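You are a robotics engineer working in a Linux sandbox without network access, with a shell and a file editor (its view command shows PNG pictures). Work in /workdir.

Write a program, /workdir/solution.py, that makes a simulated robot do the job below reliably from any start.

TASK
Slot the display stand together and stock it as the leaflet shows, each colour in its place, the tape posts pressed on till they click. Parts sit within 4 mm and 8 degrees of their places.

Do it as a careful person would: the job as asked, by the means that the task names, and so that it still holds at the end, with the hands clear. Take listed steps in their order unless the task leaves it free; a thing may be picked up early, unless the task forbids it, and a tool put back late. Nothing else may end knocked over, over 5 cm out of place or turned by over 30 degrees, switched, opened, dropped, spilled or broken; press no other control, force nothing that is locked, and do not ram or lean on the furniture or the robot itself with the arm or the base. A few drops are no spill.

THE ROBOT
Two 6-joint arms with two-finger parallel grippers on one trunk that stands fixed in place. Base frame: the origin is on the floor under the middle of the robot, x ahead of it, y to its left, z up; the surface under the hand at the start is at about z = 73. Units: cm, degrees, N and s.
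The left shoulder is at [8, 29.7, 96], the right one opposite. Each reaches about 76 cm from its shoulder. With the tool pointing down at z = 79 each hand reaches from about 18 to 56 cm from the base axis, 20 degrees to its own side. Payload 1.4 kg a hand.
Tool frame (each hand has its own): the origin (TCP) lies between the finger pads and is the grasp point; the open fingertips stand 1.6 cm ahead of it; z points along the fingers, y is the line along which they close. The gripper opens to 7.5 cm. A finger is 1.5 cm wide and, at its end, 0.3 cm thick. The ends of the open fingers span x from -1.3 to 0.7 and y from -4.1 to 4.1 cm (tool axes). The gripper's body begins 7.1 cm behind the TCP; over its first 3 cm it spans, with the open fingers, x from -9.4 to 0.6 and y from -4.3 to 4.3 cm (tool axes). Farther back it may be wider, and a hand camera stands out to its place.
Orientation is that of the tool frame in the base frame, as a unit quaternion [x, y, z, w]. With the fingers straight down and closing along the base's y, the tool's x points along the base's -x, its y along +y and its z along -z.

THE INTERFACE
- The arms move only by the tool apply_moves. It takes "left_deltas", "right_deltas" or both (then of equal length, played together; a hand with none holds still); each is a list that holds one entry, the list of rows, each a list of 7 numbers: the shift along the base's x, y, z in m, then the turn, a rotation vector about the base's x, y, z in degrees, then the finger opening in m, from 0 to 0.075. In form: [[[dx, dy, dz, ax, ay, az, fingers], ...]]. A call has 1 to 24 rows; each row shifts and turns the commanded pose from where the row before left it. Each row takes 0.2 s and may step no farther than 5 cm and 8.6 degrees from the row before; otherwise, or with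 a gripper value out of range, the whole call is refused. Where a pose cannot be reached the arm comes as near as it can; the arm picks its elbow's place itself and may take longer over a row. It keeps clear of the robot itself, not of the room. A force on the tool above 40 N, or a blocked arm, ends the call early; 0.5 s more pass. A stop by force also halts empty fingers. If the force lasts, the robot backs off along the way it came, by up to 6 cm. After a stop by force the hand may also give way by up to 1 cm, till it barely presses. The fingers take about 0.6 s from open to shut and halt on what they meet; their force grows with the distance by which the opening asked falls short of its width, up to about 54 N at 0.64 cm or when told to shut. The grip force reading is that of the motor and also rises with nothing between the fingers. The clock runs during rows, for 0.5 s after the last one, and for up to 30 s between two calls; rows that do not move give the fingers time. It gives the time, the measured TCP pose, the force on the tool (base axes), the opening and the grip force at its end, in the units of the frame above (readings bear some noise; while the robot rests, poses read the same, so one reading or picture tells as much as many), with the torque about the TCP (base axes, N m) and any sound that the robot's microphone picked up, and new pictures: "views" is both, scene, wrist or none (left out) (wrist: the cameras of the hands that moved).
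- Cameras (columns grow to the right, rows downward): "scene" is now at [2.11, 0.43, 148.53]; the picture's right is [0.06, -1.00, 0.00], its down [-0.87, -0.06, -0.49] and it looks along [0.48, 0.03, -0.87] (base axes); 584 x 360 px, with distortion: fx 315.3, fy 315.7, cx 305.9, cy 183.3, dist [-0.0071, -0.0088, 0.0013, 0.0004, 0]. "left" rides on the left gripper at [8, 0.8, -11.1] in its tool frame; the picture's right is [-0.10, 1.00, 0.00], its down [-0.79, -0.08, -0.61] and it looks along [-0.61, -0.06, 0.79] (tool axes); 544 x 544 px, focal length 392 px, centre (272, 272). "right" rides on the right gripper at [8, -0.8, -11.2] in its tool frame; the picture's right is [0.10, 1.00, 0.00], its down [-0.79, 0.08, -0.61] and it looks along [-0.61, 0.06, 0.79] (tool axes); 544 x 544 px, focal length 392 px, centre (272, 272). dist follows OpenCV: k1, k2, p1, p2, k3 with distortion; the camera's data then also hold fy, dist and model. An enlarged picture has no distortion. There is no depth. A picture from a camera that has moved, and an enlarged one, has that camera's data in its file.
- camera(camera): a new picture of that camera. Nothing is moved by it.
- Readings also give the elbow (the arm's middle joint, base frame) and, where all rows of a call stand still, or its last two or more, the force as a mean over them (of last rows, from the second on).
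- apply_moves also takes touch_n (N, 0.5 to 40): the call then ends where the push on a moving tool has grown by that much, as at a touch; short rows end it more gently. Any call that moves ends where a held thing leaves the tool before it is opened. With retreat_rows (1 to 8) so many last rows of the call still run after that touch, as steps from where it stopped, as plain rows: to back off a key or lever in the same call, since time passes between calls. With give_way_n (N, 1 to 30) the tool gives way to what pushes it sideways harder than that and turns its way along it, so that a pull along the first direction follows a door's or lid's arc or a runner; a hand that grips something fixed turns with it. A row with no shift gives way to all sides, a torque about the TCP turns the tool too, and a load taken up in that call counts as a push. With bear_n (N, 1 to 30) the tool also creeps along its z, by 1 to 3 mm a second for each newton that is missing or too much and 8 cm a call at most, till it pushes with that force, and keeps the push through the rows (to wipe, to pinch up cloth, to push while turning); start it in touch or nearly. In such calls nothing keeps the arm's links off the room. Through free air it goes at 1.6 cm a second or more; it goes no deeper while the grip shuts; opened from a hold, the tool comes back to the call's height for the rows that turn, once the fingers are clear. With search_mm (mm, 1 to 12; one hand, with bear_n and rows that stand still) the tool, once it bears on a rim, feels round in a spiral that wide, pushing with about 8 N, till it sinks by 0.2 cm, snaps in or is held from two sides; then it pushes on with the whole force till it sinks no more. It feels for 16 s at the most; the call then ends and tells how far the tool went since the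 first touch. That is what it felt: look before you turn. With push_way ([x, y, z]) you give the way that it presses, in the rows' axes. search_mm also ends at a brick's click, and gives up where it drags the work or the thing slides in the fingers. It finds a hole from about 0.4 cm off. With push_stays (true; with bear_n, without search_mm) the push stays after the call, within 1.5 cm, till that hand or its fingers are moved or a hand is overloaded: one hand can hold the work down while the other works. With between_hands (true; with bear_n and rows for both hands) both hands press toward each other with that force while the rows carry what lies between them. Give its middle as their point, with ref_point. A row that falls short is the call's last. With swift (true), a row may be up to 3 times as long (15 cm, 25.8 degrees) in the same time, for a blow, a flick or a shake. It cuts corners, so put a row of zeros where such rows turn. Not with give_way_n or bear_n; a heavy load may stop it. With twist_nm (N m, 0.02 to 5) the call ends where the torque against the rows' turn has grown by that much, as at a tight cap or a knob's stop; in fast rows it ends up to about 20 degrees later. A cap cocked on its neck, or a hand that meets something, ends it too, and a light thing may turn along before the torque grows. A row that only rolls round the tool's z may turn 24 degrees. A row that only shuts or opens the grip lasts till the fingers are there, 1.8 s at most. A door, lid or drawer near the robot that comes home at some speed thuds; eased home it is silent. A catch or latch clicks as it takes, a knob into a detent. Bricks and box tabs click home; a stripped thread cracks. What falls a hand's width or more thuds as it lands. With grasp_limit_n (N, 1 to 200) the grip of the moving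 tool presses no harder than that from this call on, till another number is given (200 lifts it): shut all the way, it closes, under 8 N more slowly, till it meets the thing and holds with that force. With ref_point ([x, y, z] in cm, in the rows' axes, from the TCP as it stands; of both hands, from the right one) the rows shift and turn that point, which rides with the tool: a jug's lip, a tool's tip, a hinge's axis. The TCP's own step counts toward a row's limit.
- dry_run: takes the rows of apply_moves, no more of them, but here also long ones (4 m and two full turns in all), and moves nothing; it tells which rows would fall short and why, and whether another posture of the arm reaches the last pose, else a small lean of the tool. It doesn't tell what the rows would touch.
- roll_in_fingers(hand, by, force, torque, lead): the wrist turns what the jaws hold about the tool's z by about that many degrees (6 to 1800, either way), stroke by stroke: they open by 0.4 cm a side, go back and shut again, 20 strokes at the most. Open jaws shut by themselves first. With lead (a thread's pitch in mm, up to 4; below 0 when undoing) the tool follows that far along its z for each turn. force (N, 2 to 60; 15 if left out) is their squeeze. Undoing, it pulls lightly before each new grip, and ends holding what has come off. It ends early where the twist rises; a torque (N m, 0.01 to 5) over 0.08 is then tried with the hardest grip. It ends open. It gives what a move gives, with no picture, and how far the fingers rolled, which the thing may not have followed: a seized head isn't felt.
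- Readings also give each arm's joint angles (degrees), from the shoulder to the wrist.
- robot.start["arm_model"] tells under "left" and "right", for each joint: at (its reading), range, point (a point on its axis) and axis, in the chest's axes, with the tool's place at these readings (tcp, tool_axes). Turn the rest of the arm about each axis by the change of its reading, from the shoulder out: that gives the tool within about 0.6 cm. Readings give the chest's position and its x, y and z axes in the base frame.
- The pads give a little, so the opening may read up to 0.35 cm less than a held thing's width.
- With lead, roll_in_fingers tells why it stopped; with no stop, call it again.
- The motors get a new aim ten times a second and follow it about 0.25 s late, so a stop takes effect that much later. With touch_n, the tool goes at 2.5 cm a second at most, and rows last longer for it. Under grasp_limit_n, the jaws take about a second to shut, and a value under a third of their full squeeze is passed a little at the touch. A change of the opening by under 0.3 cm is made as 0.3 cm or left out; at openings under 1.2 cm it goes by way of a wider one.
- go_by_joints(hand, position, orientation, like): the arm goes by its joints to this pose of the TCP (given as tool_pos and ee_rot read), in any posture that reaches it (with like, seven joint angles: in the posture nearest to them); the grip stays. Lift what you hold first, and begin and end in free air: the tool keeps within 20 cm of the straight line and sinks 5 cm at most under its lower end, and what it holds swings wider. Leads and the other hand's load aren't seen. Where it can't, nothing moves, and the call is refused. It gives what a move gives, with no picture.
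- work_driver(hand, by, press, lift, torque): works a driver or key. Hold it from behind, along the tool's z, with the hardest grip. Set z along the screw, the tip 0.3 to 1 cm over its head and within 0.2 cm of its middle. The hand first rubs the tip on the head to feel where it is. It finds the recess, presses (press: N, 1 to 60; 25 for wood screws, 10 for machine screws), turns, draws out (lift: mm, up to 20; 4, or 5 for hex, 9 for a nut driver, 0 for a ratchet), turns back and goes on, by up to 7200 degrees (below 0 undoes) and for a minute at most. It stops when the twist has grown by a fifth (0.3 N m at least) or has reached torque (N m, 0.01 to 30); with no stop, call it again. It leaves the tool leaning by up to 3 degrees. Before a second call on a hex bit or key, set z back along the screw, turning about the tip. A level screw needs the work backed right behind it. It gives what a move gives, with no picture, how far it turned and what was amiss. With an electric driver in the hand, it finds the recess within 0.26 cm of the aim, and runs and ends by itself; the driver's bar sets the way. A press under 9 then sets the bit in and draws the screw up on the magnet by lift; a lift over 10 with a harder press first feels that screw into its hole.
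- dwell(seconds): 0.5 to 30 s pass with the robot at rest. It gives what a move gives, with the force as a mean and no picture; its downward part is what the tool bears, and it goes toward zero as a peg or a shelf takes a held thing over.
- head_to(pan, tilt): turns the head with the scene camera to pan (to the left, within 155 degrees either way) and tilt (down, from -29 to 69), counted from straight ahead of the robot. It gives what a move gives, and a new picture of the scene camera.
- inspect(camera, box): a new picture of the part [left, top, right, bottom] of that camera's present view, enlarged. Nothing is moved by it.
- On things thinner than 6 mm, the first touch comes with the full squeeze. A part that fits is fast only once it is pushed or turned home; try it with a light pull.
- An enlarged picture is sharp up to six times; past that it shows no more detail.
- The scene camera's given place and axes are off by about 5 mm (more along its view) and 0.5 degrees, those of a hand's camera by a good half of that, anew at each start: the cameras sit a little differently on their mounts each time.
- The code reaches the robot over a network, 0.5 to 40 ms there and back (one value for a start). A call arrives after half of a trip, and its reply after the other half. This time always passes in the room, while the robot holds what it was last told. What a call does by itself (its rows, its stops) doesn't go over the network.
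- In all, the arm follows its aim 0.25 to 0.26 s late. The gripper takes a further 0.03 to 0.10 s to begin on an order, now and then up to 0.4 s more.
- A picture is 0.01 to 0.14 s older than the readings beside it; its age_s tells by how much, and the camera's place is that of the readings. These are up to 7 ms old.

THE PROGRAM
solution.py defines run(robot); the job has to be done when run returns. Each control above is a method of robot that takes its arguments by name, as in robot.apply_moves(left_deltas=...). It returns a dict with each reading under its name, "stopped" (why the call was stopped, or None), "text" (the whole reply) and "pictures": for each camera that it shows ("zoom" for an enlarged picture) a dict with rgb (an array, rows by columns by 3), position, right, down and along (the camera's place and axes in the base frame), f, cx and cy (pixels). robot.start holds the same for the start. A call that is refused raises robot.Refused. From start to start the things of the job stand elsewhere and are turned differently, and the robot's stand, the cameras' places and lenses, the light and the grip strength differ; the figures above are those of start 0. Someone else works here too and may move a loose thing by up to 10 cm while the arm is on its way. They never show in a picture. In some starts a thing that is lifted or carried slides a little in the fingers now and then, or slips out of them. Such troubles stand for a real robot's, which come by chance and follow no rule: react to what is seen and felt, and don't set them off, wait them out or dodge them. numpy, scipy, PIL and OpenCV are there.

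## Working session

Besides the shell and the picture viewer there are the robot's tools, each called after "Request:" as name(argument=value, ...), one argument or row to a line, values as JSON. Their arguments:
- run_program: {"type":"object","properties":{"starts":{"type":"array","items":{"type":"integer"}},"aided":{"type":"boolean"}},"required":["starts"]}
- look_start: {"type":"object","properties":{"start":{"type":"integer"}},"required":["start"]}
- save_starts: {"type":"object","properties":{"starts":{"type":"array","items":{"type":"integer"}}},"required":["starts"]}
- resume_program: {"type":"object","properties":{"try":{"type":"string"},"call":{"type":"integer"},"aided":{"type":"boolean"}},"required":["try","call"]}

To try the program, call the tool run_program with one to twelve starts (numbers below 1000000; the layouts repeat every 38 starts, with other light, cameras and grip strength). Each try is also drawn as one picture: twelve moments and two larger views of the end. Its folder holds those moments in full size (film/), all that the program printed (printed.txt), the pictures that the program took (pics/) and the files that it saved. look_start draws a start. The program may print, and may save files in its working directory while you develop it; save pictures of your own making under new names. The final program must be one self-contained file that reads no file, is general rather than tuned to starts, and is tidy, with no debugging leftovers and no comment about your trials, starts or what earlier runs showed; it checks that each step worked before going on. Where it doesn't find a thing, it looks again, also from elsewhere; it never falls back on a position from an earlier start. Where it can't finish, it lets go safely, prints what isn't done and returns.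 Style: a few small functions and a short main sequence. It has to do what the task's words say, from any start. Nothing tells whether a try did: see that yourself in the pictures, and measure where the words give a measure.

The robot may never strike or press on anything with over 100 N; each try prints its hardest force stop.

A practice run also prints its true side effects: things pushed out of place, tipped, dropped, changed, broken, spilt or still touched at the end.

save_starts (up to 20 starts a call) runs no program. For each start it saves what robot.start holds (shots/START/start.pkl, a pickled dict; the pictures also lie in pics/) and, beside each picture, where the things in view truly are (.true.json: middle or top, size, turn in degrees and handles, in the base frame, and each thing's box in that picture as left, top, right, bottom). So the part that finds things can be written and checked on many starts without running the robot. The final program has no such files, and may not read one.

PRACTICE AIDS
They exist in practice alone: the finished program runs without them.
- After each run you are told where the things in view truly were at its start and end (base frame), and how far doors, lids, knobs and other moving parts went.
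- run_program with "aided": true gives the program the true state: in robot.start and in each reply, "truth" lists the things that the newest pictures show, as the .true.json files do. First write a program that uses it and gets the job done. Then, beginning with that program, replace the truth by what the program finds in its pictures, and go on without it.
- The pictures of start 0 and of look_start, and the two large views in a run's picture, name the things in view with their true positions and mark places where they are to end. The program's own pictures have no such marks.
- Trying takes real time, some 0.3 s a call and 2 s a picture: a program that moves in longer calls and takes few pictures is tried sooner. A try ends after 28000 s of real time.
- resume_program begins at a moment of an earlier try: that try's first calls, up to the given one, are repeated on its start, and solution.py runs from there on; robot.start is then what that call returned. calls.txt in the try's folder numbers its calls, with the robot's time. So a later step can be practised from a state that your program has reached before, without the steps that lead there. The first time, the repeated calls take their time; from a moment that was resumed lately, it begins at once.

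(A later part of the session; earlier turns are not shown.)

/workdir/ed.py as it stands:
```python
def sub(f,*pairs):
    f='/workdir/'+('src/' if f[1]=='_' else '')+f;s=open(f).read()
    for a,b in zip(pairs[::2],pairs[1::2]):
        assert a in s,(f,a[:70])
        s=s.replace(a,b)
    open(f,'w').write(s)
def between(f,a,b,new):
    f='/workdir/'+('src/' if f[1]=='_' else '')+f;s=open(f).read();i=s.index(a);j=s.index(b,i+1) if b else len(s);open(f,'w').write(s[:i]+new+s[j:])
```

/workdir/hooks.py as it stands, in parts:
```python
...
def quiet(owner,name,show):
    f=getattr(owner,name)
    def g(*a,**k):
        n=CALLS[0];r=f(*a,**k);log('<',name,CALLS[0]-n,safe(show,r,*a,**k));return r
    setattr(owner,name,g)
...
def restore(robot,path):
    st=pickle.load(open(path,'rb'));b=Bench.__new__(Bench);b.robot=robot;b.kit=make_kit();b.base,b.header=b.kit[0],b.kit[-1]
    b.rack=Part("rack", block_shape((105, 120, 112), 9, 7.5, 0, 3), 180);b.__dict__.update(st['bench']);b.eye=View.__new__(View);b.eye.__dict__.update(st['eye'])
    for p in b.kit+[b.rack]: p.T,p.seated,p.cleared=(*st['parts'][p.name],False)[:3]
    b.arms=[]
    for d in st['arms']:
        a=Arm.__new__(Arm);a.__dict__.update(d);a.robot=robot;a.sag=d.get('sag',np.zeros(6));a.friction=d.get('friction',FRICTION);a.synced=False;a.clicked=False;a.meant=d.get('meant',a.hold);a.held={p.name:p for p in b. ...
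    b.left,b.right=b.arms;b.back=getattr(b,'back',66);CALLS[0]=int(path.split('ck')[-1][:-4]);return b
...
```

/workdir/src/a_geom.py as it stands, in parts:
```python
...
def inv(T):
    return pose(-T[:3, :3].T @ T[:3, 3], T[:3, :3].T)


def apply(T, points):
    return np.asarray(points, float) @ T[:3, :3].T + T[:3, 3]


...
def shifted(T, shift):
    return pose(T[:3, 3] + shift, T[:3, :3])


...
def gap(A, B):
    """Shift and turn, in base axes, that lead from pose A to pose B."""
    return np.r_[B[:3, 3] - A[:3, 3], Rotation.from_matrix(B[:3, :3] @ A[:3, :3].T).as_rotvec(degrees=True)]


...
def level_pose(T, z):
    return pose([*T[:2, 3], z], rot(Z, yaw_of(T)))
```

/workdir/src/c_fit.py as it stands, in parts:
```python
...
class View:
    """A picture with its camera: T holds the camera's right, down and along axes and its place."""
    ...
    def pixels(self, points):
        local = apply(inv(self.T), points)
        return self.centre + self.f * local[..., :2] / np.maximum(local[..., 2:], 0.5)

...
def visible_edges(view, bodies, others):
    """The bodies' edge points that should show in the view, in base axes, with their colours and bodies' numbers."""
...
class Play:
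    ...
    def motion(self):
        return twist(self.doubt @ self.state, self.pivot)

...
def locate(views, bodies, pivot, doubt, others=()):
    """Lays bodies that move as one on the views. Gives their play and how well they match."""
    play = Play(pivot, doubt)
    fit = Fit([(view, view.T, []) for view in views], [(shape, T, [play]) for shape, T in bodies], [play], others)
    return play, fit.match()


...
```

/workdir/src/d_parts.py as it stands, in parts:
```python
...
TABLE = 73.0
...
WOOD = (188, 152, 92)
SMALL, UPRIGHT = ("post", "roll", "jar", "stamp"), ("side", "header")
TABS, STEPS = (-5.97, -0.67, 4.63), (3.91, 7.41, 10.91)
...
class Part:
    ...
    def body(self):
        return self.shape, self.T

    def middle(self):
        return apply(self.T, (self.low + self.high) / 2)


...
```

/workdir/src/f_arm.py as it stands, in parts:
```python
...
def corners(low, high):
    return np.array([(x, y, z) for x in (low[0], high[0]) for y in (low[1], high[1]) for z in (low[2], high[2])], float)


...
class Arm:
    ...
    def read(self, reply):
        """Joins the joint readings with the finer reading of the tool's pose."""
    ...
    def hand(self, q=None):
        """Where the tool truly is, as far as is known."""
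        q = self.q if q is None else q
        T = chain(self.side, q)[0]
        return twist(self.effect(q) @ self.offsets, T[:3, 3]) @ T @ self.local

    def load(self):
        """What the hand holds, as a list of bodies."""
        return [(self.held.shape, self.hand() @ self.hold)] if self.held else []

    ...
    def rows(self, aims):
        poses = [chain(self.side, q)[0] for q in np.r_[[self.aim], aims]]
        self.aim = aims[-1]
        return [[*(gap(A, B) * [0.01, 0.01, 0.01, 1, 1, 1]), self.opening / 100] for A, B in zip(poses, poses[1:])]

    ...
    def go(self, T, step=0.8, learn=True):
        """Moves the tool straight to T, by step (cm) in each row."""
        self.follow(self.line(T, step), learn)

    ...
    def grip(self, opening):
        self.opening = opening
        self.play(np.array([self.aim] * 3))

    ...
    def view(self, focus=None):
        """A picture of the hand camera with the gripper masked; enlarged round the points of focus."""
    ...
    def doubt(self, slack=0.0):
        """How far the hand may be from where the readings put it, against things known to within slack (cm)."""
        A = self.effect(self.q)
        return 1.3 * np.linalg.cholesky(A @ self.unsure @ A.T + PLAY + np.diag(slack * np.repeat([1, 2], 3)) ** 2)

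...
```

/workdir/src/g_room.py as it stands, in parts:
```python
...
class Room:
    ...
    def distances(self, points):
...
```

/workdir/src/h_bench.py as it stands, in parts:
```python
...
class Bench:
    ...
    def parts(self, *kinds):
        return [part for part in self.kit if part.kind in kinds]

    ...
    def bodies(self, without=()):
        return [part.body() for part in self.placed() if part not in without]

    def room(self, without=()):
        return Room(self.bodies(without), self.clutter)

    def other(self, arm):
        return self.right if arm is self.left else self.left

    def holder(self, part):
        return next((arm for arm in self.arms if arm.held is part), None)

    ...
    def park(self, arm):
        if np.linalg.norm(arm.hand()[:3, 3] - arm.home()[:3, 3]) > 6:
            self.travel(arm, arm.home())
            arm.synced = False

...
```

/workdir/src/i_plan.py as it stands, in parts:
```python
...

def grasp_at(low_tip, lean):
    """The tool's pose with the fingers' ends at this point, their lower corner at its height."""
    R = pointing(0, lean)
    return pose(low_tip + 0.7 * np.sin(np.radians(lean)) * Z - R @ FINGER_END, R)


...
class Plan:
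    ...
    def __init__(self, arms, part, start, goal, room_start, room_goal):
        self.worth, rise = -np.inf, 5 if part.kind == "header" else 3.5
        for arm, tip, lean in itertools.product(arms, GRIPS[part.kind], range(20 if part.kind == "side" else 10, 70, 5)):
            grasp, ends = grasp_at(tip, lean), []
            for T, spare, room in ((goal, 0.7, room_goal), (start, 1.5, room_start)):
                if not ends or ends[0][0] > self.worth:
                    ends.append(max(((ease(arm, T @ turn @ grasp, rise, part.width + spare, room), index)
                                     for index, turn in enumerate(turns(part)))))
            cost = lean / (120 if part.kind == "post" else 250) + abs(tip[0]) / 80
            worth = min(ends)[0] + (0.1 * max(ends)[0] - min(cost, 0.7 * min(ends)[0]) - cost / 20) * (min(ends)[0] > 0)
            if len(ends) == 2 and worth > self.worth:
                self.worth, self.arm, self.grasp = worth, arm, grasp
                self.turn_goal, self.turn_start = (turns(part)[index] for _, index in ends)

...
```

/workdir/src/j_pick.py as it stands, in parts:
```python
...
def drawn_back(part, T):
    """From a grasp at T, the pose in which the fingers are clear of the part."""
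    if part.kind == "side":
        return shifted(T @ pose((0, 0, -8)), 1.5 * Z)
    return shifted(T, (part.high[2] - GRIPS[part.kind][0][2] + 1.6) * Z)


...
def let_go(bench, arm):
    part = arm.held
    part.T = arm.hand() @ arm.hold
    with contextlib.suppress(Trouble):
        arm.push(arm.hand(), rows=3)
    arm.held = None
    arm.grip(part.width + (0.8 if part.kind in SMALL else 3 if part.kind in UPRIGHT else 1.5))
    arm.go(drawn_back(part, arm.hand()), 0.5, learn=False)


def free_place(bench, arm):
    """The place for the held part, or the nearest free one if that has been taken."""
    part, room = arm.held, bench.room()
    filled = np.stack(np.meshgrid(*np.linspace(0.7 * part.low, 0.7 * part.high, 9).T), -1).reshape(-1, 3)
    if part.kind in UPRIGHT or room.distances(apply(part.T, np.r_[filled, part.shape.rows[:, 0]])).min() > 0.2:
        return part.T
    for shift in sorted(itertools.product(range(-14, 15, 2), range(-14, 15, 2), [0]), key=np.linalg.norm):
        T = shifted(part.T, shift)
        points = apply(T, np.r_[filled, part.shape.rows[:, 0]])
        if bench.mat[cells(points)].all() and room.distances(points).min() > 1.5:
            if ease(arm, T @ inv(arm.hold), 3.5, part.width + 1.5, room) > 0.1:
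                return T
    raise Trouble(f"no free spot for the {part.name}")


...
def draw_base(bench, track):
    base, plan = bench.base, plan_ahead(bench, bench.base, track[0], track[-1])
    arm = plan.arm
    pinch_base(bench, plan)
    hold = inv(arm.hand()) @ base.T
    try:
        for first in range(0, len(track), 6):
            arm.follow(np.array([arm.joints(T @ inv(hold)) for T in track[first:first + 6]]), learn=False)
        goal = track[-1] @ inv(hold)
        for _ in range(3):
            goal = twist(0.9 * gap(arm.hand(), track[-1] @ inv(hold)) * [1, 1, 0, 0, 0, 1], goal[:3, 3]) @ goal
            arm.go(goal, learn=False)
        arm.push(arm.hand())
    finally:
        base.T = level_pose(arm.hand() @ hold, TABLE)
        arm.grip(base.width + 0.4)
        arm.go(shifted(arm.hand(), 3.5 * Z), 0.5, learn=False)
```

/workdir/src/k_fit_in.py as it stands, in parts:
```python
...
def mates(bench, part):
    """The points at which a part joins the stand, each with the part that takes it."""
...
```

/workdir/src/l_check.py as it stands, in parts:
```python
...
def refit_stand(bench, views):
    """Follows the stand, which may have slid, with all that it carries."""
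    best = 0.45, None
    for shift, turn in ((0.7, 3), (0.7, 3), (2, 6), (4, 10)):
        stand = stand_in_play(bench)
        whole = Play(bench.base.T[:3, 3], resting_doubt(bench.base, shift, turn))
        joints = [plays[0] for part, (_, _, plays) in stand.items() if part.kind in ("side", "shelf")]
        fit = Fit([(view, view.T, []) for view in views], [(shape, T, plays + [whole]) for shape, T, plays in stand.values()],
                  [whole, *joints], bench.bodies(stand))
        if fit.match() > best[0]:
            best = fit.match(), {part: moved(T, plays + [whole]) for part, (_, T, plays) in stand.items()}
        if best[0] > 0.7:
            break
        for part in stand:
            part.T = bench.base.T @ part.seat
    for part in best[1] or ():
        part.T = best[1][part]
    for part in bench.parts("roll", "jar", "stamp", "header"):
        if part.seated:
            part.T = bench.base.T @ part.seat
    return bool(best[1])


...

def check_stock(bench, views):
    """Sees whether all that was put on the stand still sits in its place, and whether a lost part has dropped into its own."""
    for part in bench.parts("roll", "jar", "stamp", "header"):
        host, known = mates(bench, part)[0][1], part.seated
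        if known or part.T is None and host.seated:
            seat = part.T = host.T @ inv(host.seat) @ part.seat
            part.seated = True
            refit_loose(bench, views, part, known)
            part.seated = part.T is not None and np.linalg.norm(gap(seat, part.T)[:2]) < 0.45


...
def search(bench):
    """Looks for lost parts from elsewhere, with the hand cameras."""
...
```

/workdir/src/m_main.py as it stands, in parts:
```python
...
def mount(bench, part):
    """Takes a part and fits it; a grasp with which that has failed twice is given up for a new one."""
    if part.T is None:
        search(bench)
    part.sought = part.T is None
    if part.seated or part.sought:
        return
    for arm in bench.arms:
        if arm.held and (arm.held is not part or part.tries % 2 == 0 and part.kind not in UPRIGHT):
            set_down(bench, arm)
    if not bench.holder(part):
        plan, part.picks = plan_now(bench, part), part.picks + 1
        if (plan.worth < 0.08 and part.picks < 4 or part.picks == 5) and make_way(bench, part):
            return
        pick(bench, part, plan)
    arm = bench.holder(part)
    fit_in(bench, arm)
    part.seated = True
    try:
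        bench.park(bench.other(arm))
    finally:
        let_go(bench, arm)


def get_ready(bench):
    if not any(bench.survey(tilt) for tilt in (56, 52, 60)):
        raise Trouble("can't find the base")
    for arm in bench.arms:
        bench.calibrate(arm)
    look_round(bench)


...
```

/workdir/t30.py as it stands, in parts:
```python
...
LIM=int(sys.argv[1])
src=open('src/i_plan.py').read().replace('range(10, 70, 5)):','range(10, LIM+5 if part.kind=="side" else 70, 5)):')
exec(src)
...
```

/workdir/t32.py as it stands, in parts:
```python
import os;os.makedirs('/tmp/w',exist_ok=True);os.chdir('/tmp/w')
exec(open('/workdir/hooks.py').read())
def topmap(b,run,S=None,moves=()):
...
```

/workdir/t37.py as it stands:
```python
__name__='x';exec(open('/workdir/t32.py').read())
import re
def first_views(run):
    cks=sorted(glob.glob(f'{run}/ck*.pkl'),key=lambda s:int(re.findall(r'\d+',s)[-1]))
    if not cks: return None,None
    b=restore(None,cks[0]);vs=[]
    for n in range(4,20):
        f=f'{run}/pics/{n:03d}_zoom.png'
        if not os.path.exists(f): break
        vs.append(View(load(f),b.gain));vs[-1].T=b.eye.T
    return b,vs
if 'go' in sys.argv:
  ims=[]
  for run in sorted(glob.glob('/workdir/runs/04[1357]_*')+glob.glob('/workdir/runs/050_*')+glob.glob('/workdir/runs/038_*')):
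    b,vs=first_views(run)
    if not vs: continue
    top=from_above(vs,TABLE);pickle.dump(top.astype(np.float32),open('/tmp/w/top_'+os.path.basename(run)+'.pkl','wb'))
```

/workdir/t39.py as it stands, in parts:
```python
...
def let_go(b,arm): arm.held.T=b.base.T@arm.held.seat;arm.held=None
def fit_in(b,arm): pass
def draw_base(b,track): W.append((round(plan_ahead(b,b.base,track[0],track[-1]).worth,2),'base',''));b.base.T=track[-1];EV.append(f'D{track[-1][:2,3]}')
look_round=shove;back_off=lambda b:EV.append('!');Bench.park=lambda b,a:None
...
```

```bash
cd /workdir; python3 - <<'EOF'
import re
t=open('runs/052_start54/text.txt').read();calls=re.split(r'\n(?=\d+ \w+ \{)',t)
for d in calls[1123:1132]:
    g=lambda k:(re.search(k+r': (.*)',d) or [0,''])[1]
    print(d.split()[0],d.split()[1],g('left_tool_pos'),g('left_ee_rot'),g('left_grip_width'),g('left_wrist_force'));
    if 'left_deltas' in d: print('    ',d.split('\n')[0][30:600])
EOF
ls runs/052_start54/pics | tail -42 | grep png | tr '\n' ' '; python3 -c "
from PIL import Image
import numpy as np,glob
fs=['runs/052_start54/fit/193.jpg']+sorted(glob.glob('runs/052_start54/pics/113[2-6]_zoom.png'))
print(fs)
a=Image.open(fs[0]);ims=[Image.open(f) for f in fs[1:]]
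o=Image.new('RGB',(1200,544+720));o.paste(a,(0,0))
for i,m in enumerate(ims[:4]): o.paste(m,(600*(i%2),544+360*(i//2)))
o.save('o.png')"
```

```text
1124 inspect    
1125 apply_moves [40.04, -14.15, 80.47] [-0.006, 0.953, 0.024, 0.302] 2.9 [-3.9, 5.1, 5.8]
     ': [[[-0.0019, 0.0011, -0.0096, 0.736, -0.0591, -0.4491, 0.0], [-0.0019, 0.0009, -0.0039, 0.3582, 0.4795, -0.0565, 0.0], [-0.0019, 0.0009, -0.0039, 0.3582, 0.4793, -0.0542, 0.0], [-0.0019, 0.0009, -0.0038, 0.3582, 0.479, -0.052, 0.0], [0.0, 0.0, 0.0, 0.0, 0.0, 0.0, 0.0]]]} 
1126 inspect    
1127 inspect    
1128 apply_moves [40.1, -14.15, 80.44] [-0.007, 0.953, 0.024, 0.303] 2.9 [-6.3, 8.9, 5.5]
1129 apply_moves [40.11, -14.16, 80.44] [-0.007, 0.953, 0.024, 0.303] 2.9 [-6.1, 9.3, 5.8]
1130 apply_moves [40.17, -14.17, 80.5] [-0.008, 0.952, 0.023, 0.304] 2.9 [-4.7, 6.5, 3.3]
     ': [[[0.0027, -0.001, 0.0054, -0.5516, -0.7879, -0.0649, 0.0], [0.0022, -0.0019, 0.0043, -0.4771, -0.6454, 0.0719, 0.0], [0.0022, -0.0019, 0.0044, -0.4776, -0.6446, 0.0758, 0.0], [0.0, 0.0, 0.0, 0.0, 0.0, 0.0, 0.0]]]} 
1131 apply_moves [40.15, -14.12, 80.25] [-0.007, 0.953, 0.025, 0.303] 3.7 [-2.8, 3.4, 3.0]
     ': [[[0.0, 0.0, 0.0, 0.0, 0.0, 0.0, 0.0372], [0.0, 0.0, 0.0, 0.0, 0.0, 0.0, 0.0372], [0.0, 0.0, 0.0, 0.0, 0.0, 0.0, 0.0372]]]} 
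1132 apply_moves [40.08, -13.83, 81.92] [-0.004, 0.954, 0.032, 0.297] 3.7 [0.0, 0.4, -4.3]
     ': [[[0.0046, -0.0054, 0.0289, -1.751, -1.2746, 0.1267, 0.0372], [-0.0001, 0.0001, 0.005, 0.001, -0.0011, -0.0062, 0.0372], [-0.0001, 0.0001, 0.005, 0.0, -0.0, 0.0, 0.0372], [-0.0001, 0.0001, 0.005, 0.0, -0.0, 0.0, 0.0372], [-0.0001, 0.0001, 0.005, 0.0, -0.0, 0.0, 0.0372], [-0.0001, 0.0001, 0.005, 0.0, -0.0, 0.0, 0.0372], [-0.0001, 0.0001, 0.005, 0.0, -0.0, 0.0, 0.0372], [0.0, 0.0, 0.0, 0.0, 0.0, 0.0, 0.0372]]]} 
928_zoom.png 930_zoom.png 931_zoom.png 939_zoom.png 940_zoom.png 941_zoom.png 942_zoom.png 947_right.png 963_zoom.png 964_zoom.png 968_zoom.png 969_zoom.png 975_zoom.png 976_zoom.png 978_zoom.png 979_zoom.png 987_zoom.png 988_zoom.png 989_zoom.png 990_zoom.png 994_right.png ['runs/052_start54/fit/193.jpg', 'runs/052_start54/pics/1133_zoom.png', 'runs/052_start54/pics/1134_zoom.png']
```

View /workdir/o.png

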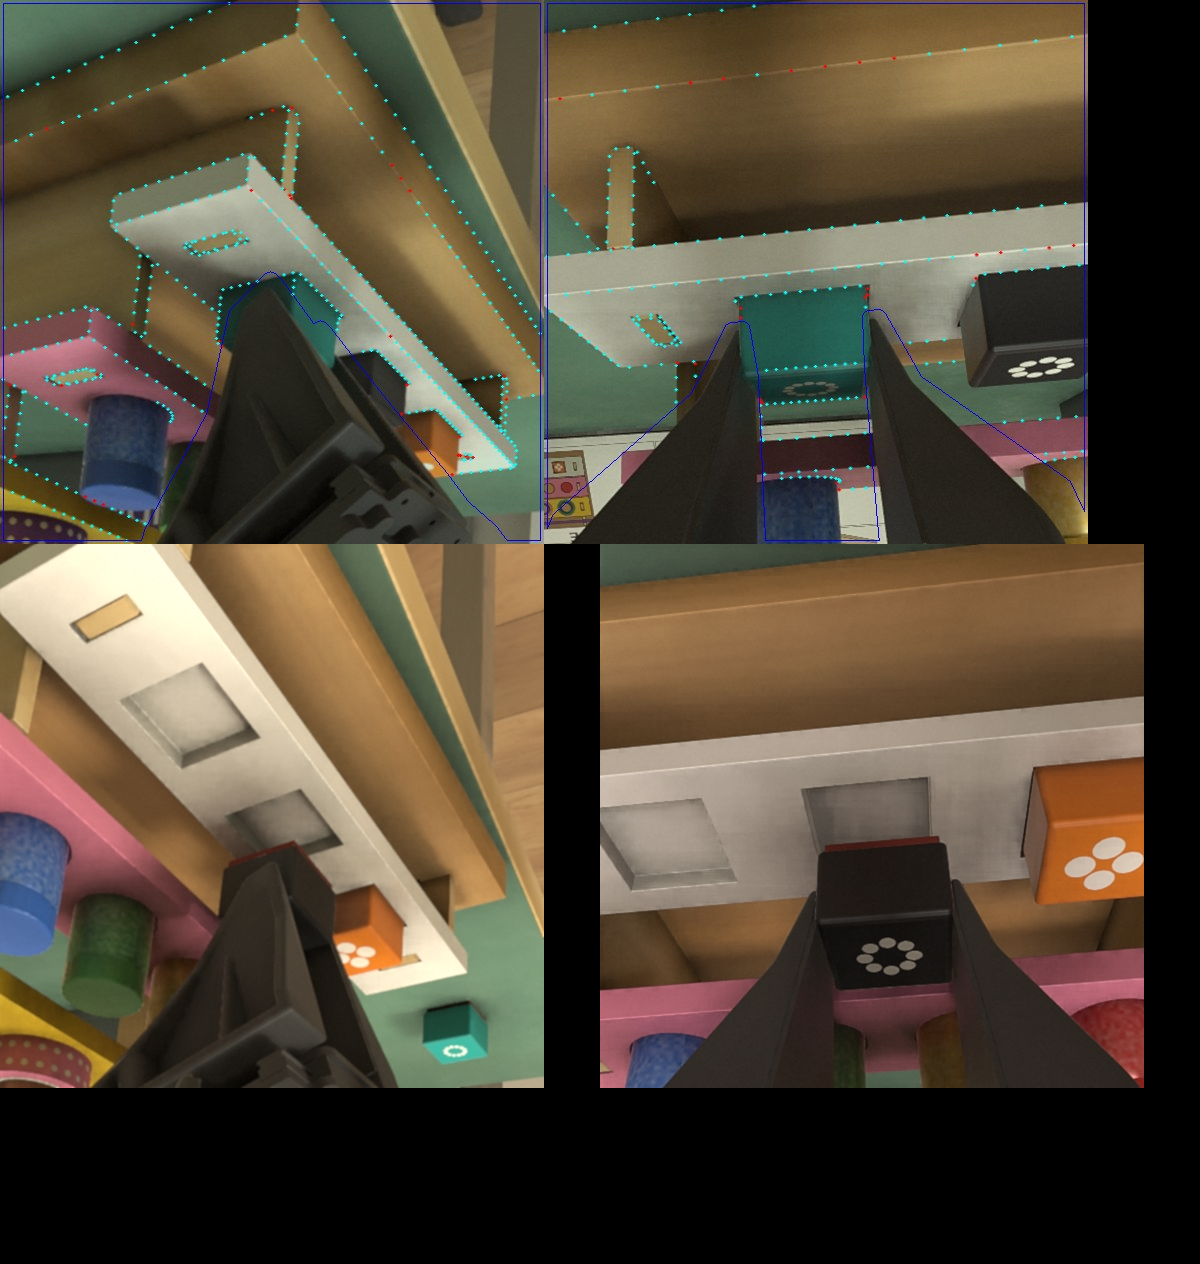

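```bash
cd /workdir; ls runs/052_start54/pics/*.png | sed 's/.*pics.//' | sort -n | tail -60 | tr '\n' ' '; python3 -c "
from PIL import Image
import numpy as np,glob,re
fs=sorted(glob.glob('runs/052_start54/pics/*.png'),key=lambda f:int(re.findall(r'\d+',f)[-1]))[-50:]
o=Image.new('RGB',(1500,750))
for i,f in enumerate(fs): m=Image.open(f);m.thumbnail((150,150));o.paste(m,(150*(i%10),150*(i//10)))
o.save('o.png')"
```

```text
1022_zoom.png 1030_zoom.png 1031_zoom.png 1032_zoom.png 1033_zoom.png 1038_right.png 1049_zoom.png 1050_zoom.png 1055_zoom.png 1056_zoom.png 1066_zoom.png 1067_zoom.png 1069_zoom.png 1070_zoom.png 1078_zoom.png 1079_zoom.png 1082_right.png 1093_zoom.png 1094_zoom.png 1098_zoom.png 1099_zoom.png 1106_zoom.png 1107_zoom.png 1109_zoom.png 1110_zoom.png 1119_zoom.png 1123_left.png 1133_zoom.png 1134_zoom.png 1138_zoom.png 1139_zoom.png 1146_zoom.png 1147_zoom.png 1149_zoom.png 1150_zoom.png 1160_zoom.png 1164_left.png 1175_zoom.png 1176_zoom.png 1180_zoom.png 1181_zoom.png 1186_zoom.png 1187_zoom.png 1189_zoom.png 1190_zoom.png 1199_zoom.png 1204_left.png 1217_right.png 1218_left.png 1219_zoom.png 1223_right.png 1224_left.png 1225_zoom.png 1233_right.png 1234_left.png 1235_zoom.png 1239_right.png 1240_left.png 1241_zoom.png 1249_zoom.png 
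```

View /workdir/o.png

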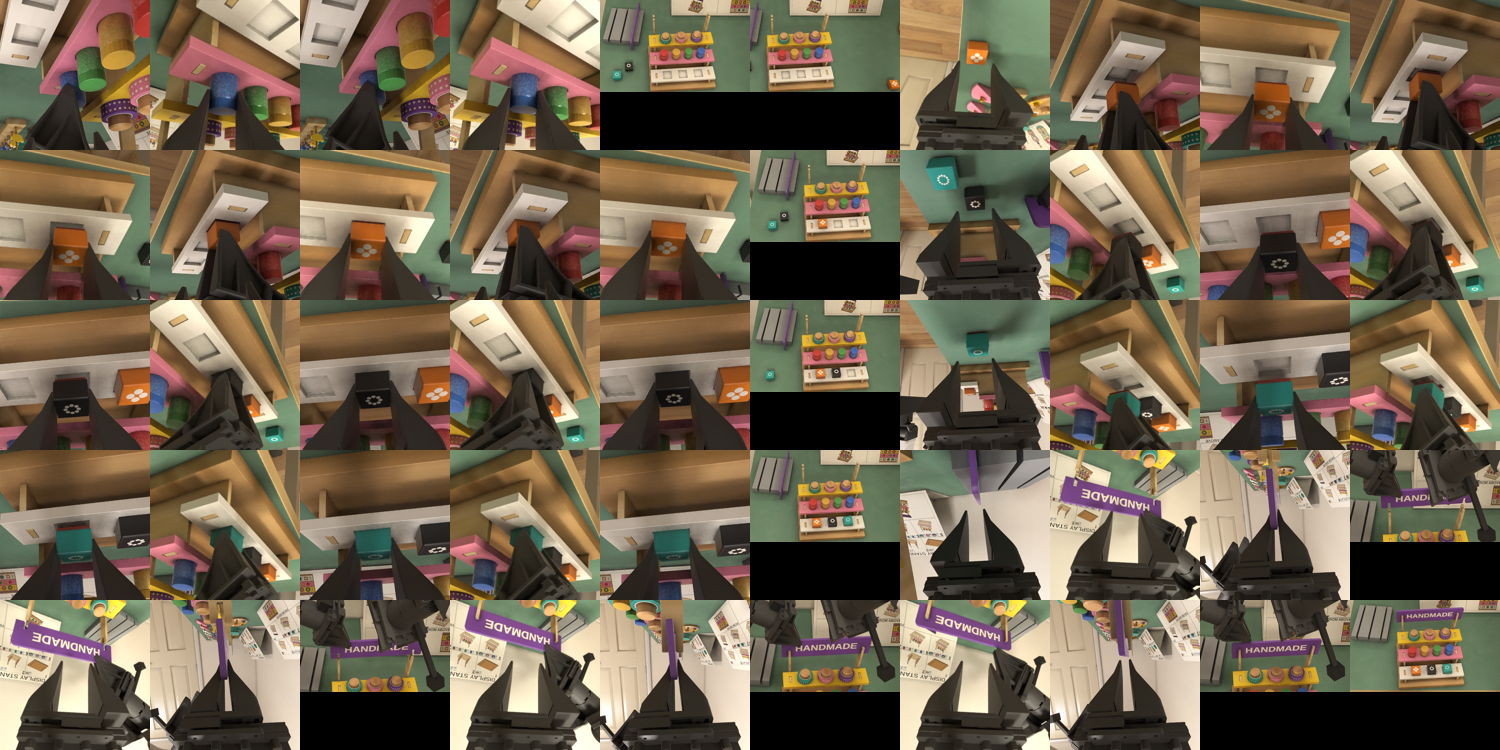

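```bash
cd /workdir; python3 -c "
from PIL import Image
o=Image.new('RGB',(1400,560))
for i,f in enumerate(['1199','1249']):
    m=Image.open(f'runs/052_start54/pics/{f}_zoom.png');print(m.size)
    w,h=m.size;box=[(190,190,390,350),(240,210,440,360)][i];o.paste(m.crop(box).resize((700,int(700*(box[3]-box[1])/200)),Image.LANCZOS),(700*i,0))
o.save('o.png')"
```

```text
(584, 359)
(584, 359)
```

View /workdir/o.png

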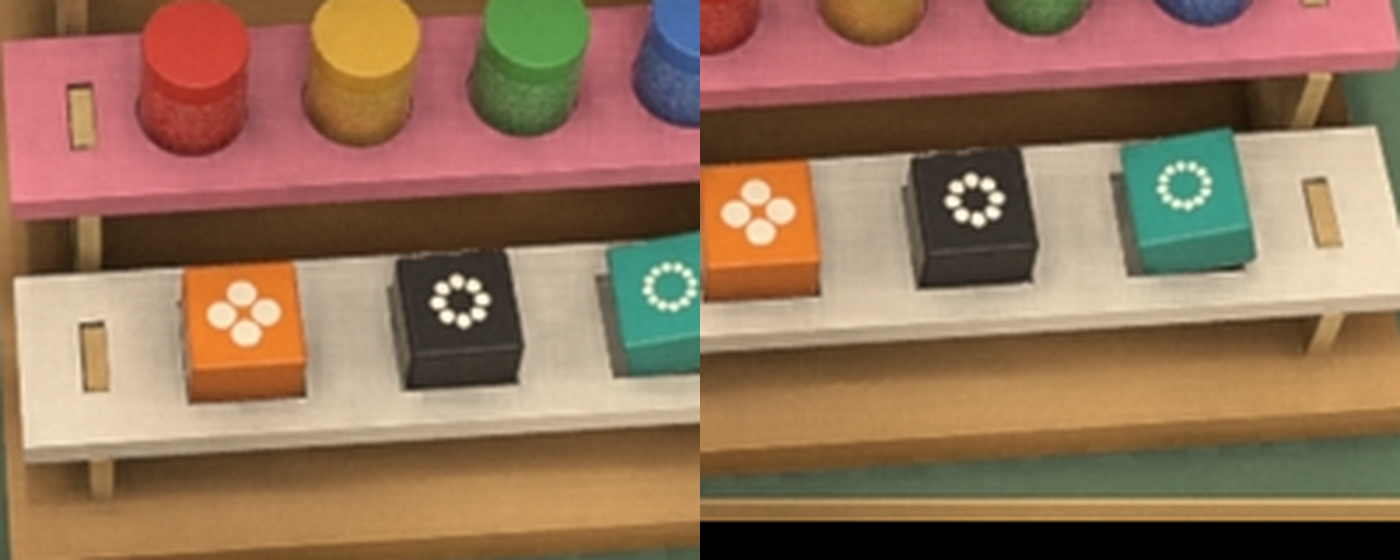

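```bash
cd /workdir; cat > t42.py <<'EOF'
__name__='x';exec(open('/workdir/t37.py').read())
SAVE[0]=False
num=lambda s:int(re.findall(r'\d+',s)[-1])
res=[]
for run in sorted(glob.glob('/workdir/runs/05*')):
    b=restore(None,max(glob.glob(run+'/ck*.pkl'),key=num))
    if not b.header.seated: continue
    fs=sorted(glob.glob(run+'/pics/*.png'),key=num)[::-1];vs=[]
    for f in fs:
        if 'zoom' not in f or vs and num(f)!=last-1: break
        last=num(f);vs.append(View(load(f),b.gain));vs[-1].T=b.eye.T
    for p in b.parts('roll','jar','stamp'):
        host=mates(b,p)[0][1];seat=host.T@inv(host.seat)@p.seat
        play,m=locate(vs,[(p.shape,seat)],apply(seat,(p.low+p.high)/2),doubt([.2,.2,.15],[5,5,3*bool(p.period)]),b.bodies([p]))
        g=play.doubt@play.state;T=play.motion()@seat;pts=p.shape.rows[:,0];d=apply(T,pts)-apply(seat,pts)
        res.append((p.kind,np.hypot(*g[3:5]),d[:,2].max(),np.linalg.norm(d,axis=1).max(),m,run[-11:],p.name,g))
for k in('roll','jar','stamp'):
    r=[x for x in res if x[0]==k];print(k,len(r),'tilt',np.percentile([x[1] for x in r],[50,90,100]),'up',np.percentile([x[2] for x in r],[50,90,100]),'any',np.percentile([x[3] for x in r],[50,90,100]),'m',np.percentile([x[4] for x in r],[0,10,50]))
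    for x in sorted(r,key=lambda x:-x[2])[:4]: print('   ',np.array(x[1:5]),*x[5:])
EOF
python3 t42.py
```

```text
roll 78 tilt [0.98 2.13 2.89] up [0.06 0.12 0.21] any [0.12 0.22 0.32] m [0.6  0.68 0.79]
    [1.83 0.21 0.22 0.9 ] 051_start60 pink roll [-0.03 -0.03  0.14 -1.44  1.14  0.  ]
    [2.42 0.15 0.16 0.64] 051_start42 teal roll [ 0.03 -0.02  0.06 -0.41 -2.39  0.  ]
    [1.49 0.15 0.15 0.73] 051_start84 purple roll [-0.01 -0.01  0.09 -0.84 -1.23  0.  ]
    [1.74 0.14 0.15 0.68] 051_start42 purple roll [ 0.03 -0.01  0.08 -0.7  -1.6   0.  ]
jar 104 tilt [1.03 1.69 2.7 ] up [0.05 0.14 0.23] any [0.15 0.24 0.33] m [0.74 0.77 0.83]
    [2.63 0.23 0.27 0.77] 052_start51 red jar [ 0.01 -0.06  0.16 -2.61 -0.29  0.  ]
    [0.82 0.2  0.22 0.91] 052_start49 red jar [-0.07  0.01  0.18 -0.61  0.54  0.  ]
    [0.84 0.2  0.22 0.89] 050_start68 red jar [-0.06 -0.04  0.18  0.02  0.84  0.  ]
    [0.82 0.19 0.19 0.89] 052_start72 red jar [-0.04  0.02  0.17 -0.74  0.35  0.  ]
stamp 78 tilt [ 3.38  6.94 13.07] up [0.49 0.77 0.97] any [0.53 0.83 1.05] m [0.69 0.73 0.85]
    [0.89 0.97 1.05 0.96] 052_start47 teal stamp [-0.38  0.03  0.95 -0.89  0.04 -0.86]
    [1.24 0.92 0.99 0.93] 050_start40 orange stamp [-0.37 -0.01  0.87 -1.17 -0.42 -0.33]
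    [0.6  0.86 0.94 0.94] 052_start50 orange stamp [-0.35 -0.01  0.84 -0.09 -0.59 -0.58]
    [6.08 0.86 0.94 0.98] 050_start59 black stamp [-0.27 -0.05  0.67 -2.43  5.58 -0.86]
```

```bash
cd /workdir; sed -i 's/doubt(\[.2,.2,.15\],\[5,5,3\*bool(p.period)\])/doubt([.2,.2,0],[4,4,3*bool(p.period)])/; s/key=lambda x:-x\[2\])\[:4\]/key=lambda x:-x[1])[:5]/' t42.py; python3 t42.py
```

```text
roll 78 tilt [1.   2.19 2.73] up [0.04 0.08 0.1 ] any [0.09 0.13 0.16] m [0.6  0.66 0.76]
    [2.73 0.1  0.14 0.96] 050_start39 pink roll [ 0.05 -0.02  0.    0.48  2.69  0.  ]
    [2.42 0.09 0.14 0.62] 051_start42 teal roll [ 0.08  0.    0.   -0.36 -2.4   0.  ]
    [2.42 0.09 0.1  0.79] 51_start114 purple roll [-0.01  0.    0.   -0.29  2.4   0.  ]
    [2.4  0.09 0.15 0.92] 052_start75 pink roll [ 0.11 -0.02  0.   -1.99  1.35  0.  ]
    [2.37 0.09 0.11 0.72] 052_start50 teal roll [ 0.02 -0.03  0.    0.05  2.37  0.  ]
jar 104 tilt [0.99 1.63 2.66] up [0.02 0.04 0.07] any [0.13 0.19 0.24] m [0.73 0.78 0.83]
    [2.66 0.07 0.18 0.76] 052_start51 red jar [ 0.1  -0.04  0.   -2.6  -0.56  0.  ]
    [2.61 0.06 0.13 0.74] 052_start53 gold jar [ 0.04 -0.01  0.   -2.08 -1.57  0.  ]
    [2.32 0.06 0.21 0.81] 052_start53 red jar [ 0.13 -0.04  0.   -1.75 -1.52  0.  ]
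    [2.16 0.05 0.14 0.87] 052_start75 red jar [ 0.07 -0.02  0.   -1.82 -1.16  0.  ]
    [2.07 0.05 0.24 0.76] 050_start41 gold jar [ 0.16  0.05  0.    0.94 -1.85  0.  ]
stamp 78 tilt [ 4.16  7.28 12.58] up [0.13 0.24 0.42] any [0.27 0.41 0.7 ] m [0.64 0.71 0.83]
    [12.58  0.42  0.66  0.83] 052_start54 teal stamp [  0.2   -0.21   0.   -11.67  -4.69   0.9 ]
    [11.96  0.41  0.7   0.82] 052_start53 orange stamp [  0.36   0.1    0.     2.99 -11.58  -0.89]
    [11.9   0.38  0.67  0.75] 052_start51 orange stamp [  0.32   0.1    0.     3.56 -11.36  -0.17]
    [10.48  0.36  0.64  0.77] 050_start68 orange stamp [ 0.29 -0.12  0.   -4.81 -9.31 -1.82]
    [9.25 0.31 0.55 0.81] 052_start51 teal stamp [ 0.28 -0.09  0.   -2.16 -8.99  0.02]
```

```bash
cd /workdir; cat > t43.py <<'EOF'
__name__='x';exec(open('/workdir/t37.py').read())
SAVE[0]=False
num=lambda s:int(re.findall(r'\d+',s)[-1])
def last_views(run):
    b=restore(None,max(glob.glob(run+'/ck*.pkl'),key=num));fs=sorted(glob.glob(run+'/pics/*.png'),key=num)[::-1];vs=[]
    for f in fs:
        if 'zoom' not in f or vs and num(f)!=last-1: break
        last=num(f);vs.append(View(load(f),b.gain));vs[-1].T=b.eye.T
    return b,vs
if 'show' in sys.argv:
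  ims=[]
  for run,n in(('052_start53',16),('052_start51',16),('052_start54',18),('052_start47',18)):
    b,vs=last_views('/workdir/runs/'+run);p=b.kit[n];host=mates(b,p)[0][1];seat=host.T@inv(host.seat)@p.seat;v=vs[0]
    play,m=locate(vs,[(p.shape,seat)],apply(seat,(p.low+p.high)/2),doubt([.2,.2,0],[4,4,3]),b.bodies([p]));col=[]
    for T in(seat,play.motion()@seat):
        c=v.pixels(seat[:3,3]+Z).astype(int);im=cv2.resize(v.rgb[c[1]-35:c[1]+35,c[0]-35:c[0]+35].clip(0,255).astype(np.uint8),None,fx=5,fy=5,interpolation=cv2.INTER_CUBIC)
        for q in v.pixels(visible_edges(v,[(p.shape,T)],b.bodies([p]))[:,:3]): cv2.circle(im,tuple(((q-c+35.5)*5).astype(int)),2,(255,0,255),-1)
        col.append(im)
    ims.append(np.vstack(col))
  Image.fromarray(np.hstack(ims)).save('/workdir/o.png')
EOF
python3 t43.py show
```

```text
(no output)
```

View /workdir/o.png

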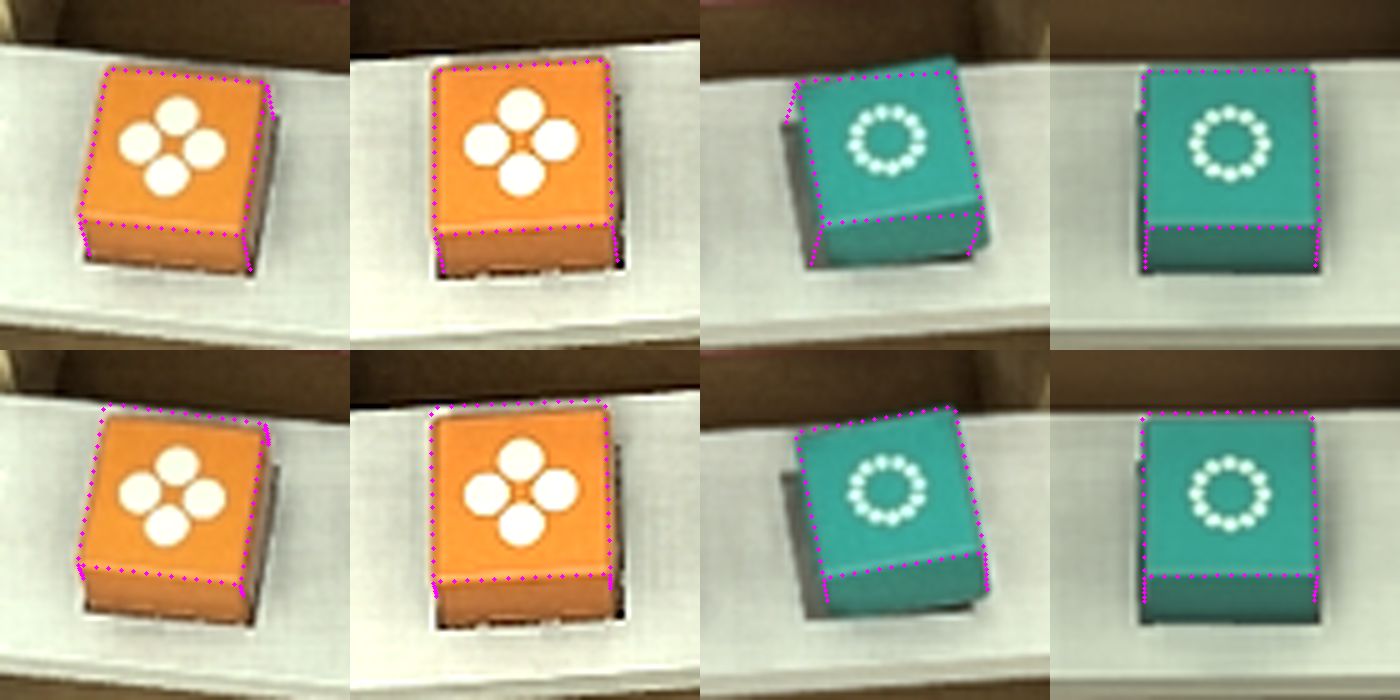

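```bash
cd /workdir; cat > t44.py <<'EOF'
__name__='x';exec(open('/workdir/t43.py').read())
res=[]
for run in sorted(glob.glob('/workdir/runs/05*')):
    b,vs=last_views(run)
    if not b.header.seated: continue
    for p in b.parts('roll','jar','stamp'):
        host=mates(b,p)[0][1];seat=host.T@inv(host.seat)@p.seat;mid=apply(seat,(p.low+p.high)/2)
        p0,m0=locate(vs,[(p.shape,seat)],mid,doubt([.05,.05,0],[0,0,1*bool(p.period)]),b.bodies([p]))
        play,m=locate(vs,[(p.shape,seat)],mid,doubt([.2,.2,.1],[4,4,3*bool(p.period)]),b.bodies([p]))
        g=play.doubt@play.state
        res.append((p.kind,np.hypot(*g[3:5]),m0,m,m-m0,run[-11:],p.name,g,(p0.doubt@p0.state)[[0,1,5]]))
for k in('roll','jar','stamp'):
    r=[x for x in res if x[0]==k];print(k,len(r),'m0',np.percentile([x[2] for x in r],[0,10,50]))
    for x in sorted(r,key=lambda x:-x[4])[:5]+sorted(r,key=lambda x:x[2])[:3]: print('   ',np.array(x[1:5]),*x[5:])
EOF
python3 t44.py
```

```text
roll 78 m0 [0.63 0.68 0.76]
    [2.4  0.7  0.8  0.11] 51_start114 purple roll [-0.03  0.    0.03 -0.24  2.39  0.  ] [0.05 0.   0.  ]
    [1.49 0.66 0.74 0.08] 51_start114 teal roll [-0.05 -0.02  0.04 -1.03  1.08  0.  ] [-0.01 -0.    0.  ]
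    [2.35 0.65 0.73 0.08] 052_start50 teal roll [ 0.01 -0.03  0.02 -0.07  2.35  0.  ] [ 0.05 -0.03  0.  ]
    [0.93 0.7  0.78 0.08] 052_start51 teal roll [-0.07  0.04  0.03 -0.24  0.9   0.  ] [-0.03  0.05  0.  ]
    [1.87 0.75 0.82 0.07] 052_start51 purple roll [-0.02 -0.    0.04  0.03  1.87  0.  ] [ 0.02 -0.01  0.  ]
    [0.81 0.63 0.68 0.05] 052_start53 teal roll [-0.    0.02  0.02 -0.81  0.07  0.  ] [0.01 0.03 0.  ]
    [ 1.93  0.63  0.6  -0.03] 052_start75 purple roll [ 0.04 -0.03  0.02 -0.84 -1.73  0.  ] [-0.01 -0.02  0.  ]
    [ 0.63  0.65  0.65 -0.  ] 050_start41 teal roll [ 0.   -0.    0.   -0.52 -0.35  0.  ] [0. 0. 0.]
jar 104 m0 [0.74 0.78 0.83]
    [0.7  0.87 0.92 0.05] 051_start45 red jar [ 0.04 -0.06  0.03  0.69 -0.12  0.  ] [ 0.05 -0.07  0.  ]
    [0.37 0.81 0.84 0.03] 52_start128 green jar [ 0.09  0.01  0.02 -0.27 -0.26  0.  ] [0.09 0.01 0.  ]
    [1.07 0.83 0.86 0.03] 052_start54 gold jar [ 0.14 -0.01 -0.    0.63 -0.86  0.  ] [ 0.11 -0.02  0.  ]
    [1.08 0.86 0.89 0.03] 51_start114 red jar [ 0.08  0.01  0.04 -1.08  0.05  0.  ] [0.1  0.03 0.  ]
    [0.58 0.77 0.8  0.03] 051_start45 gold jar [ 0.07 -0.04  0.02 -0.57 -0.07  0.  ] [ 0.08 -0.02  0.  ]
    [0.96 0.74 0.74 0.  ] 050_start41 green jar [ 0.11 -0.01 -0.02  0.27 -0.92  0.  ] [ 0.07 -0.02  0.  ]
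    [1.3  0.74 0.74 0.01] 051_start48 gold jar [ 0.09  0.06 -0.05  0.72 -1.09  0.  ] [0.02 0.03 0.  ]
    [1.34 0.75 0.76 0.01] 051_start42 gold jar [ 0.14  0.07 -0.06  0.45 -1.27  0.  ] [0.05 0.04 0.  ]
stamp 78 m0 [0.58 0.71 0.81]
    [11.82  0.58  0.8   0.22] 052_start51 orange stamp [  0.26   0.09   0.15   3.75 -11.21  -0.1 ] [ 0.08  0.04 -0.23]
    [12.38  0.64  0.81  0.16] 052_start54 teal stamp [  0.14  -0.18   0.11 -11.57  -4.39   0.84] [ 0.11 -0.04  1.77]
    [7.82 0.74 0.86 0.12] 051_start84 orange stamp [ 0.16  0.12  0.04  2.36 -7.46 -0.82] [ 0.1   0.08 -0.54]
    [12.03  0.7   0.79  0.1 ] 052_start53 orange stamp [  0.3    0.09   0.12   3.43 -11.53  -0.82] [ 0.2   0.05 -0.47]
    [10.13  0.77  0.85  0.08] 052_start51 teal stamp [ 0.26 -0.09  0.16 -2.85 -9.72 -0.21] [ 0.06 -0.05  0.74]
    [11.82  0.58  0.8   0.22] 052_start51 orange stamp [  0.26   0.09   0.15   3.75 -11.21  -0.1 ] [ 0.08  0.04 -0.23]
    [12.38  0.64  0.81  0.16] 052_start54 teal stamp [  0.14  -0.18   0.11 -11.57  -4.39   0.84] [ 0.11 -0.04  1.77]
    [ 2.47  0.65  0.65 -0.  ] 051_start45 orange stamp [-0.02 -0.07  0.18 -2.23 -1.08 -1.29] [ 0.06 -0.03 -0.01]
```

```bash
cd /workdir; cat > /tmp/e.py <<'EOF'
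from ed import *
sub('i_plan.py','''

def grasp_at(''','''RELEASE = {"base": 0.4, "side": 3, "header": 3, "jar": 1.0, "roll": 0.8}  # how far the fingers open to let go, if not by 1.5


def grasp_at(''','((goal, 0.7, room_goal)','((goal, min(RELEASE.get(part.kind, 1.5), 1.5), room_goal)')
between('j_pick.py','    arm.grip(part.width + (0.8','def free_place','''    arm.grip(part.width + RELEASE.get(part.kind, 1.5))
    clear = drawn_back(part, arm.hand())
    arm.go(clear, 0.5, learn=False)
    if (short := gap(arm.hand(), clear)[2]) > 0.4:
        arm.go(shifted(clear, min(short, 1.5) * Z), 0.5, learn=False)


''')
sub('j_pick.py','arm.grip(base.width + 0.4)','arm.grip(base.width + RELEASE["base"])',
'''    if part.kind in UPRIGHT or room.distances(apply(part.T, np.r_[filled, part.shape.rows[:, 0]])).min() > 0.2:
        return part.T
    for shift in sorted(itertools.product(range(-14, 15, 2), range(-14, 15, 2), [0]), key=np.linalg.norm):
        T = shifted(part.T, shift)
''','''    place = part.T if part.kind in UPRIGHT else level_pose(part.T, TABLE)
    if part.kind in UPRIGHT or room.distances(apply(place, np.r_[filled, part.shape.rows[:, 0]])).min() > 0.2:
        return place
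    for shift in sorted(itertools.product(range(-24, 25, 2), range(-24, 25, 2), [0]), key=np.linalg.norm):
        T = shifted(place, shift)
''')
sub('l_check.py','''        host, known = mates(bench, part)[0][1], part.seated
        if known or part.T is None and host.seated:
            seat = part.T = host.T @ inv(host.seat) @ part.seat
''','''        known = part.seated
        if known or part.T is None and mates(bench, part)[0][1].seated:
            seat = part.T = seat_of(bench, part)
''','''def check_stock(''','''def seat_of(bench, part):
    host = mates(bench, part)[0][1]
    return host.T @ inv(host.seat) @ part.seat


def confirm(bench, watcher, part):
    """Looks with the watching hand whether a small part still sits square in its place now that the fingers are gone."""
    seat = part.T = seat_of(bench, part)
    views = [watcher.view(seat[:3, 3] + corners([-4] * 3, [4] * 3))]
    play, match = locate(views, [part.body()], part.middle(), doubt([0.2, 0.2, 0.1], [4, 4, 3 * bool(part.period)]), bench.bodies([part]))
    if match > 0.5 and abs(play.doubt @ play.state * np.repeat([1 / 0.5, 1 / 7], 3)).max() > 1:
        part.T, part.seated = play.motion() @ seat, False


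def check_stock(''')
between('m_main.py','    arm = bench.holder(part)\n    fit_in','def get_ready','''    arm = bench.holder(part)
    fit_in(bench, arm)
    part.seated = True
    if part.kind in STOCK:
        let_go(bench, arm)
        bench.park(arm)
        confirm(bench, bench.other(arm), part)
    else:
        with contextlib.suppress(Trouble):
            bench.park(bench.other(arm))
        let_go(bench, arm)


''')
sub('d_parts.py','''SMALL, UPRIGHT = ("post", "roll", "jar", "stamp"), ("side", "header")''','''STOCK = ("roll", "jar", "stamp")
SMALL, UPRIGHT = ("post", *STOCK), ("side", "header")''')
sub('l_check.py','bench.parts("roll", "jar", "stamp", "header")','bench.parts(*STOCK, "header")')
sub('t39.py','def fit_in(b,arm): pass','def fit_in(b,arm): pass\ndef confirm(*a): pass')
open('/workdir/hooks.py','a').write('''
quiet(type('G',(),{'__getattr__':lambda s,n:globals()[n],'__setattr__':lambda s,n,v:globals().__setitem__(n,v)})(),'confirm',lambda r,b,w,p:f"{p.name} #{LAST['fit'][0]} m{LAST['fit'][1].match():.2f} {(LAST['fit'][1].plays[0].doubt@LAST['fit'][1].plays[0].state).round(2)} {'' if p.seated else 'UNSEATED'}")
''')
EOF
python3 /tmp/e.py; python3 names.py; export OMP_NUM_THREADS=1; (python3 t39.py 5 0 5 25 29 7 16 14 > o1.txt &) ; python3 t39.py 6 0 3 8 19 21 27 4 | cut -c1-300; sleep 15; cut -c1-300 o1.txt; ./lg.sh runs/052_start53 "." 200 | sed -n '/> draw_base/,/mount right/p' | grep -v "  fit\|route" | head -30
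```

```text
undefined set()
unused set()
long [1737]
8 ok 14s aaa D[42. 10.] [(0.23, 'middle post', 'l'), (0.24, 'middle post*', 'l'), (0.25, 'teal stamp*', 'r')]
4 ok 16s aaaaa D[45. 10.] [(0.34, 'pink roll', 'l'), (0.37, 'left post', 'r'), (0.37, 'purple roll', 'l')]
27 ok 11s a D[43.5 10. ] [(0.13, 'black stamp', 'l'), (0.17, 'middle post', 'r'), (0.33, 'pink roll', 'l')]
21 ok 14s aa D[42.  4.] [(0.11, 'green jar', 'l'), (0.27, 'teal roll', 'r'), (0.36, 'teal stamp', 'r')]
19 ok 12s aa D[42. -2.] [(0.12, 'middle post', 'l'), (0.32, 'pink roll', 'r'), (0.32, 'purple roll', 'r')]
3 ok 16s aaaaa D[36.  8.] [(0.33, 'pink roll', 'l'), (0.37, 'base', ''), (0.38, 'purple roll', 'l')]
5 ok 19s aaaaaaaaaaa D[45. -8.] [(0.36, 'pink roll', 'r'), (0.37, 'teal roll', 'r'), (0.39, 'purple roll', 'r')]
16 ok 20s aaaaaaaa D[45. -8.] [(0.37, 'teal roll', 'r'), (0.39, 'pink roll', 'r'), (0.39, 'purple roll', 'r')]
14 ok 19s aaaaaaa D[46.5 -4. ] [(0.34, 'teal roll', 'r'), (0.36, 'pink roll', 'r'), (0.37, 'purple roll', 'r')]
29 ok 17s aaaaaaaa D[48.  2.] [(0.16, 'yellow shelf', 'r'), (0.26, 'header', 'l'), (0.29, 'teal roll', 'r')]
7 ok 17s aaaaaaaaa D[46.5 -4. ] [(0.34, 'teal roll', 'r'), (0.36, 'pink roll', 'r'), (0.37, 'purple roll', 'r')]
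177 > draw_base
177 > pinch_base
193 ! draw_base Trouble out of reach
193 > back_off
201 look 13s base [ 0.2 -0.6 -2.7] stock 0.00
201 > mount right side
```

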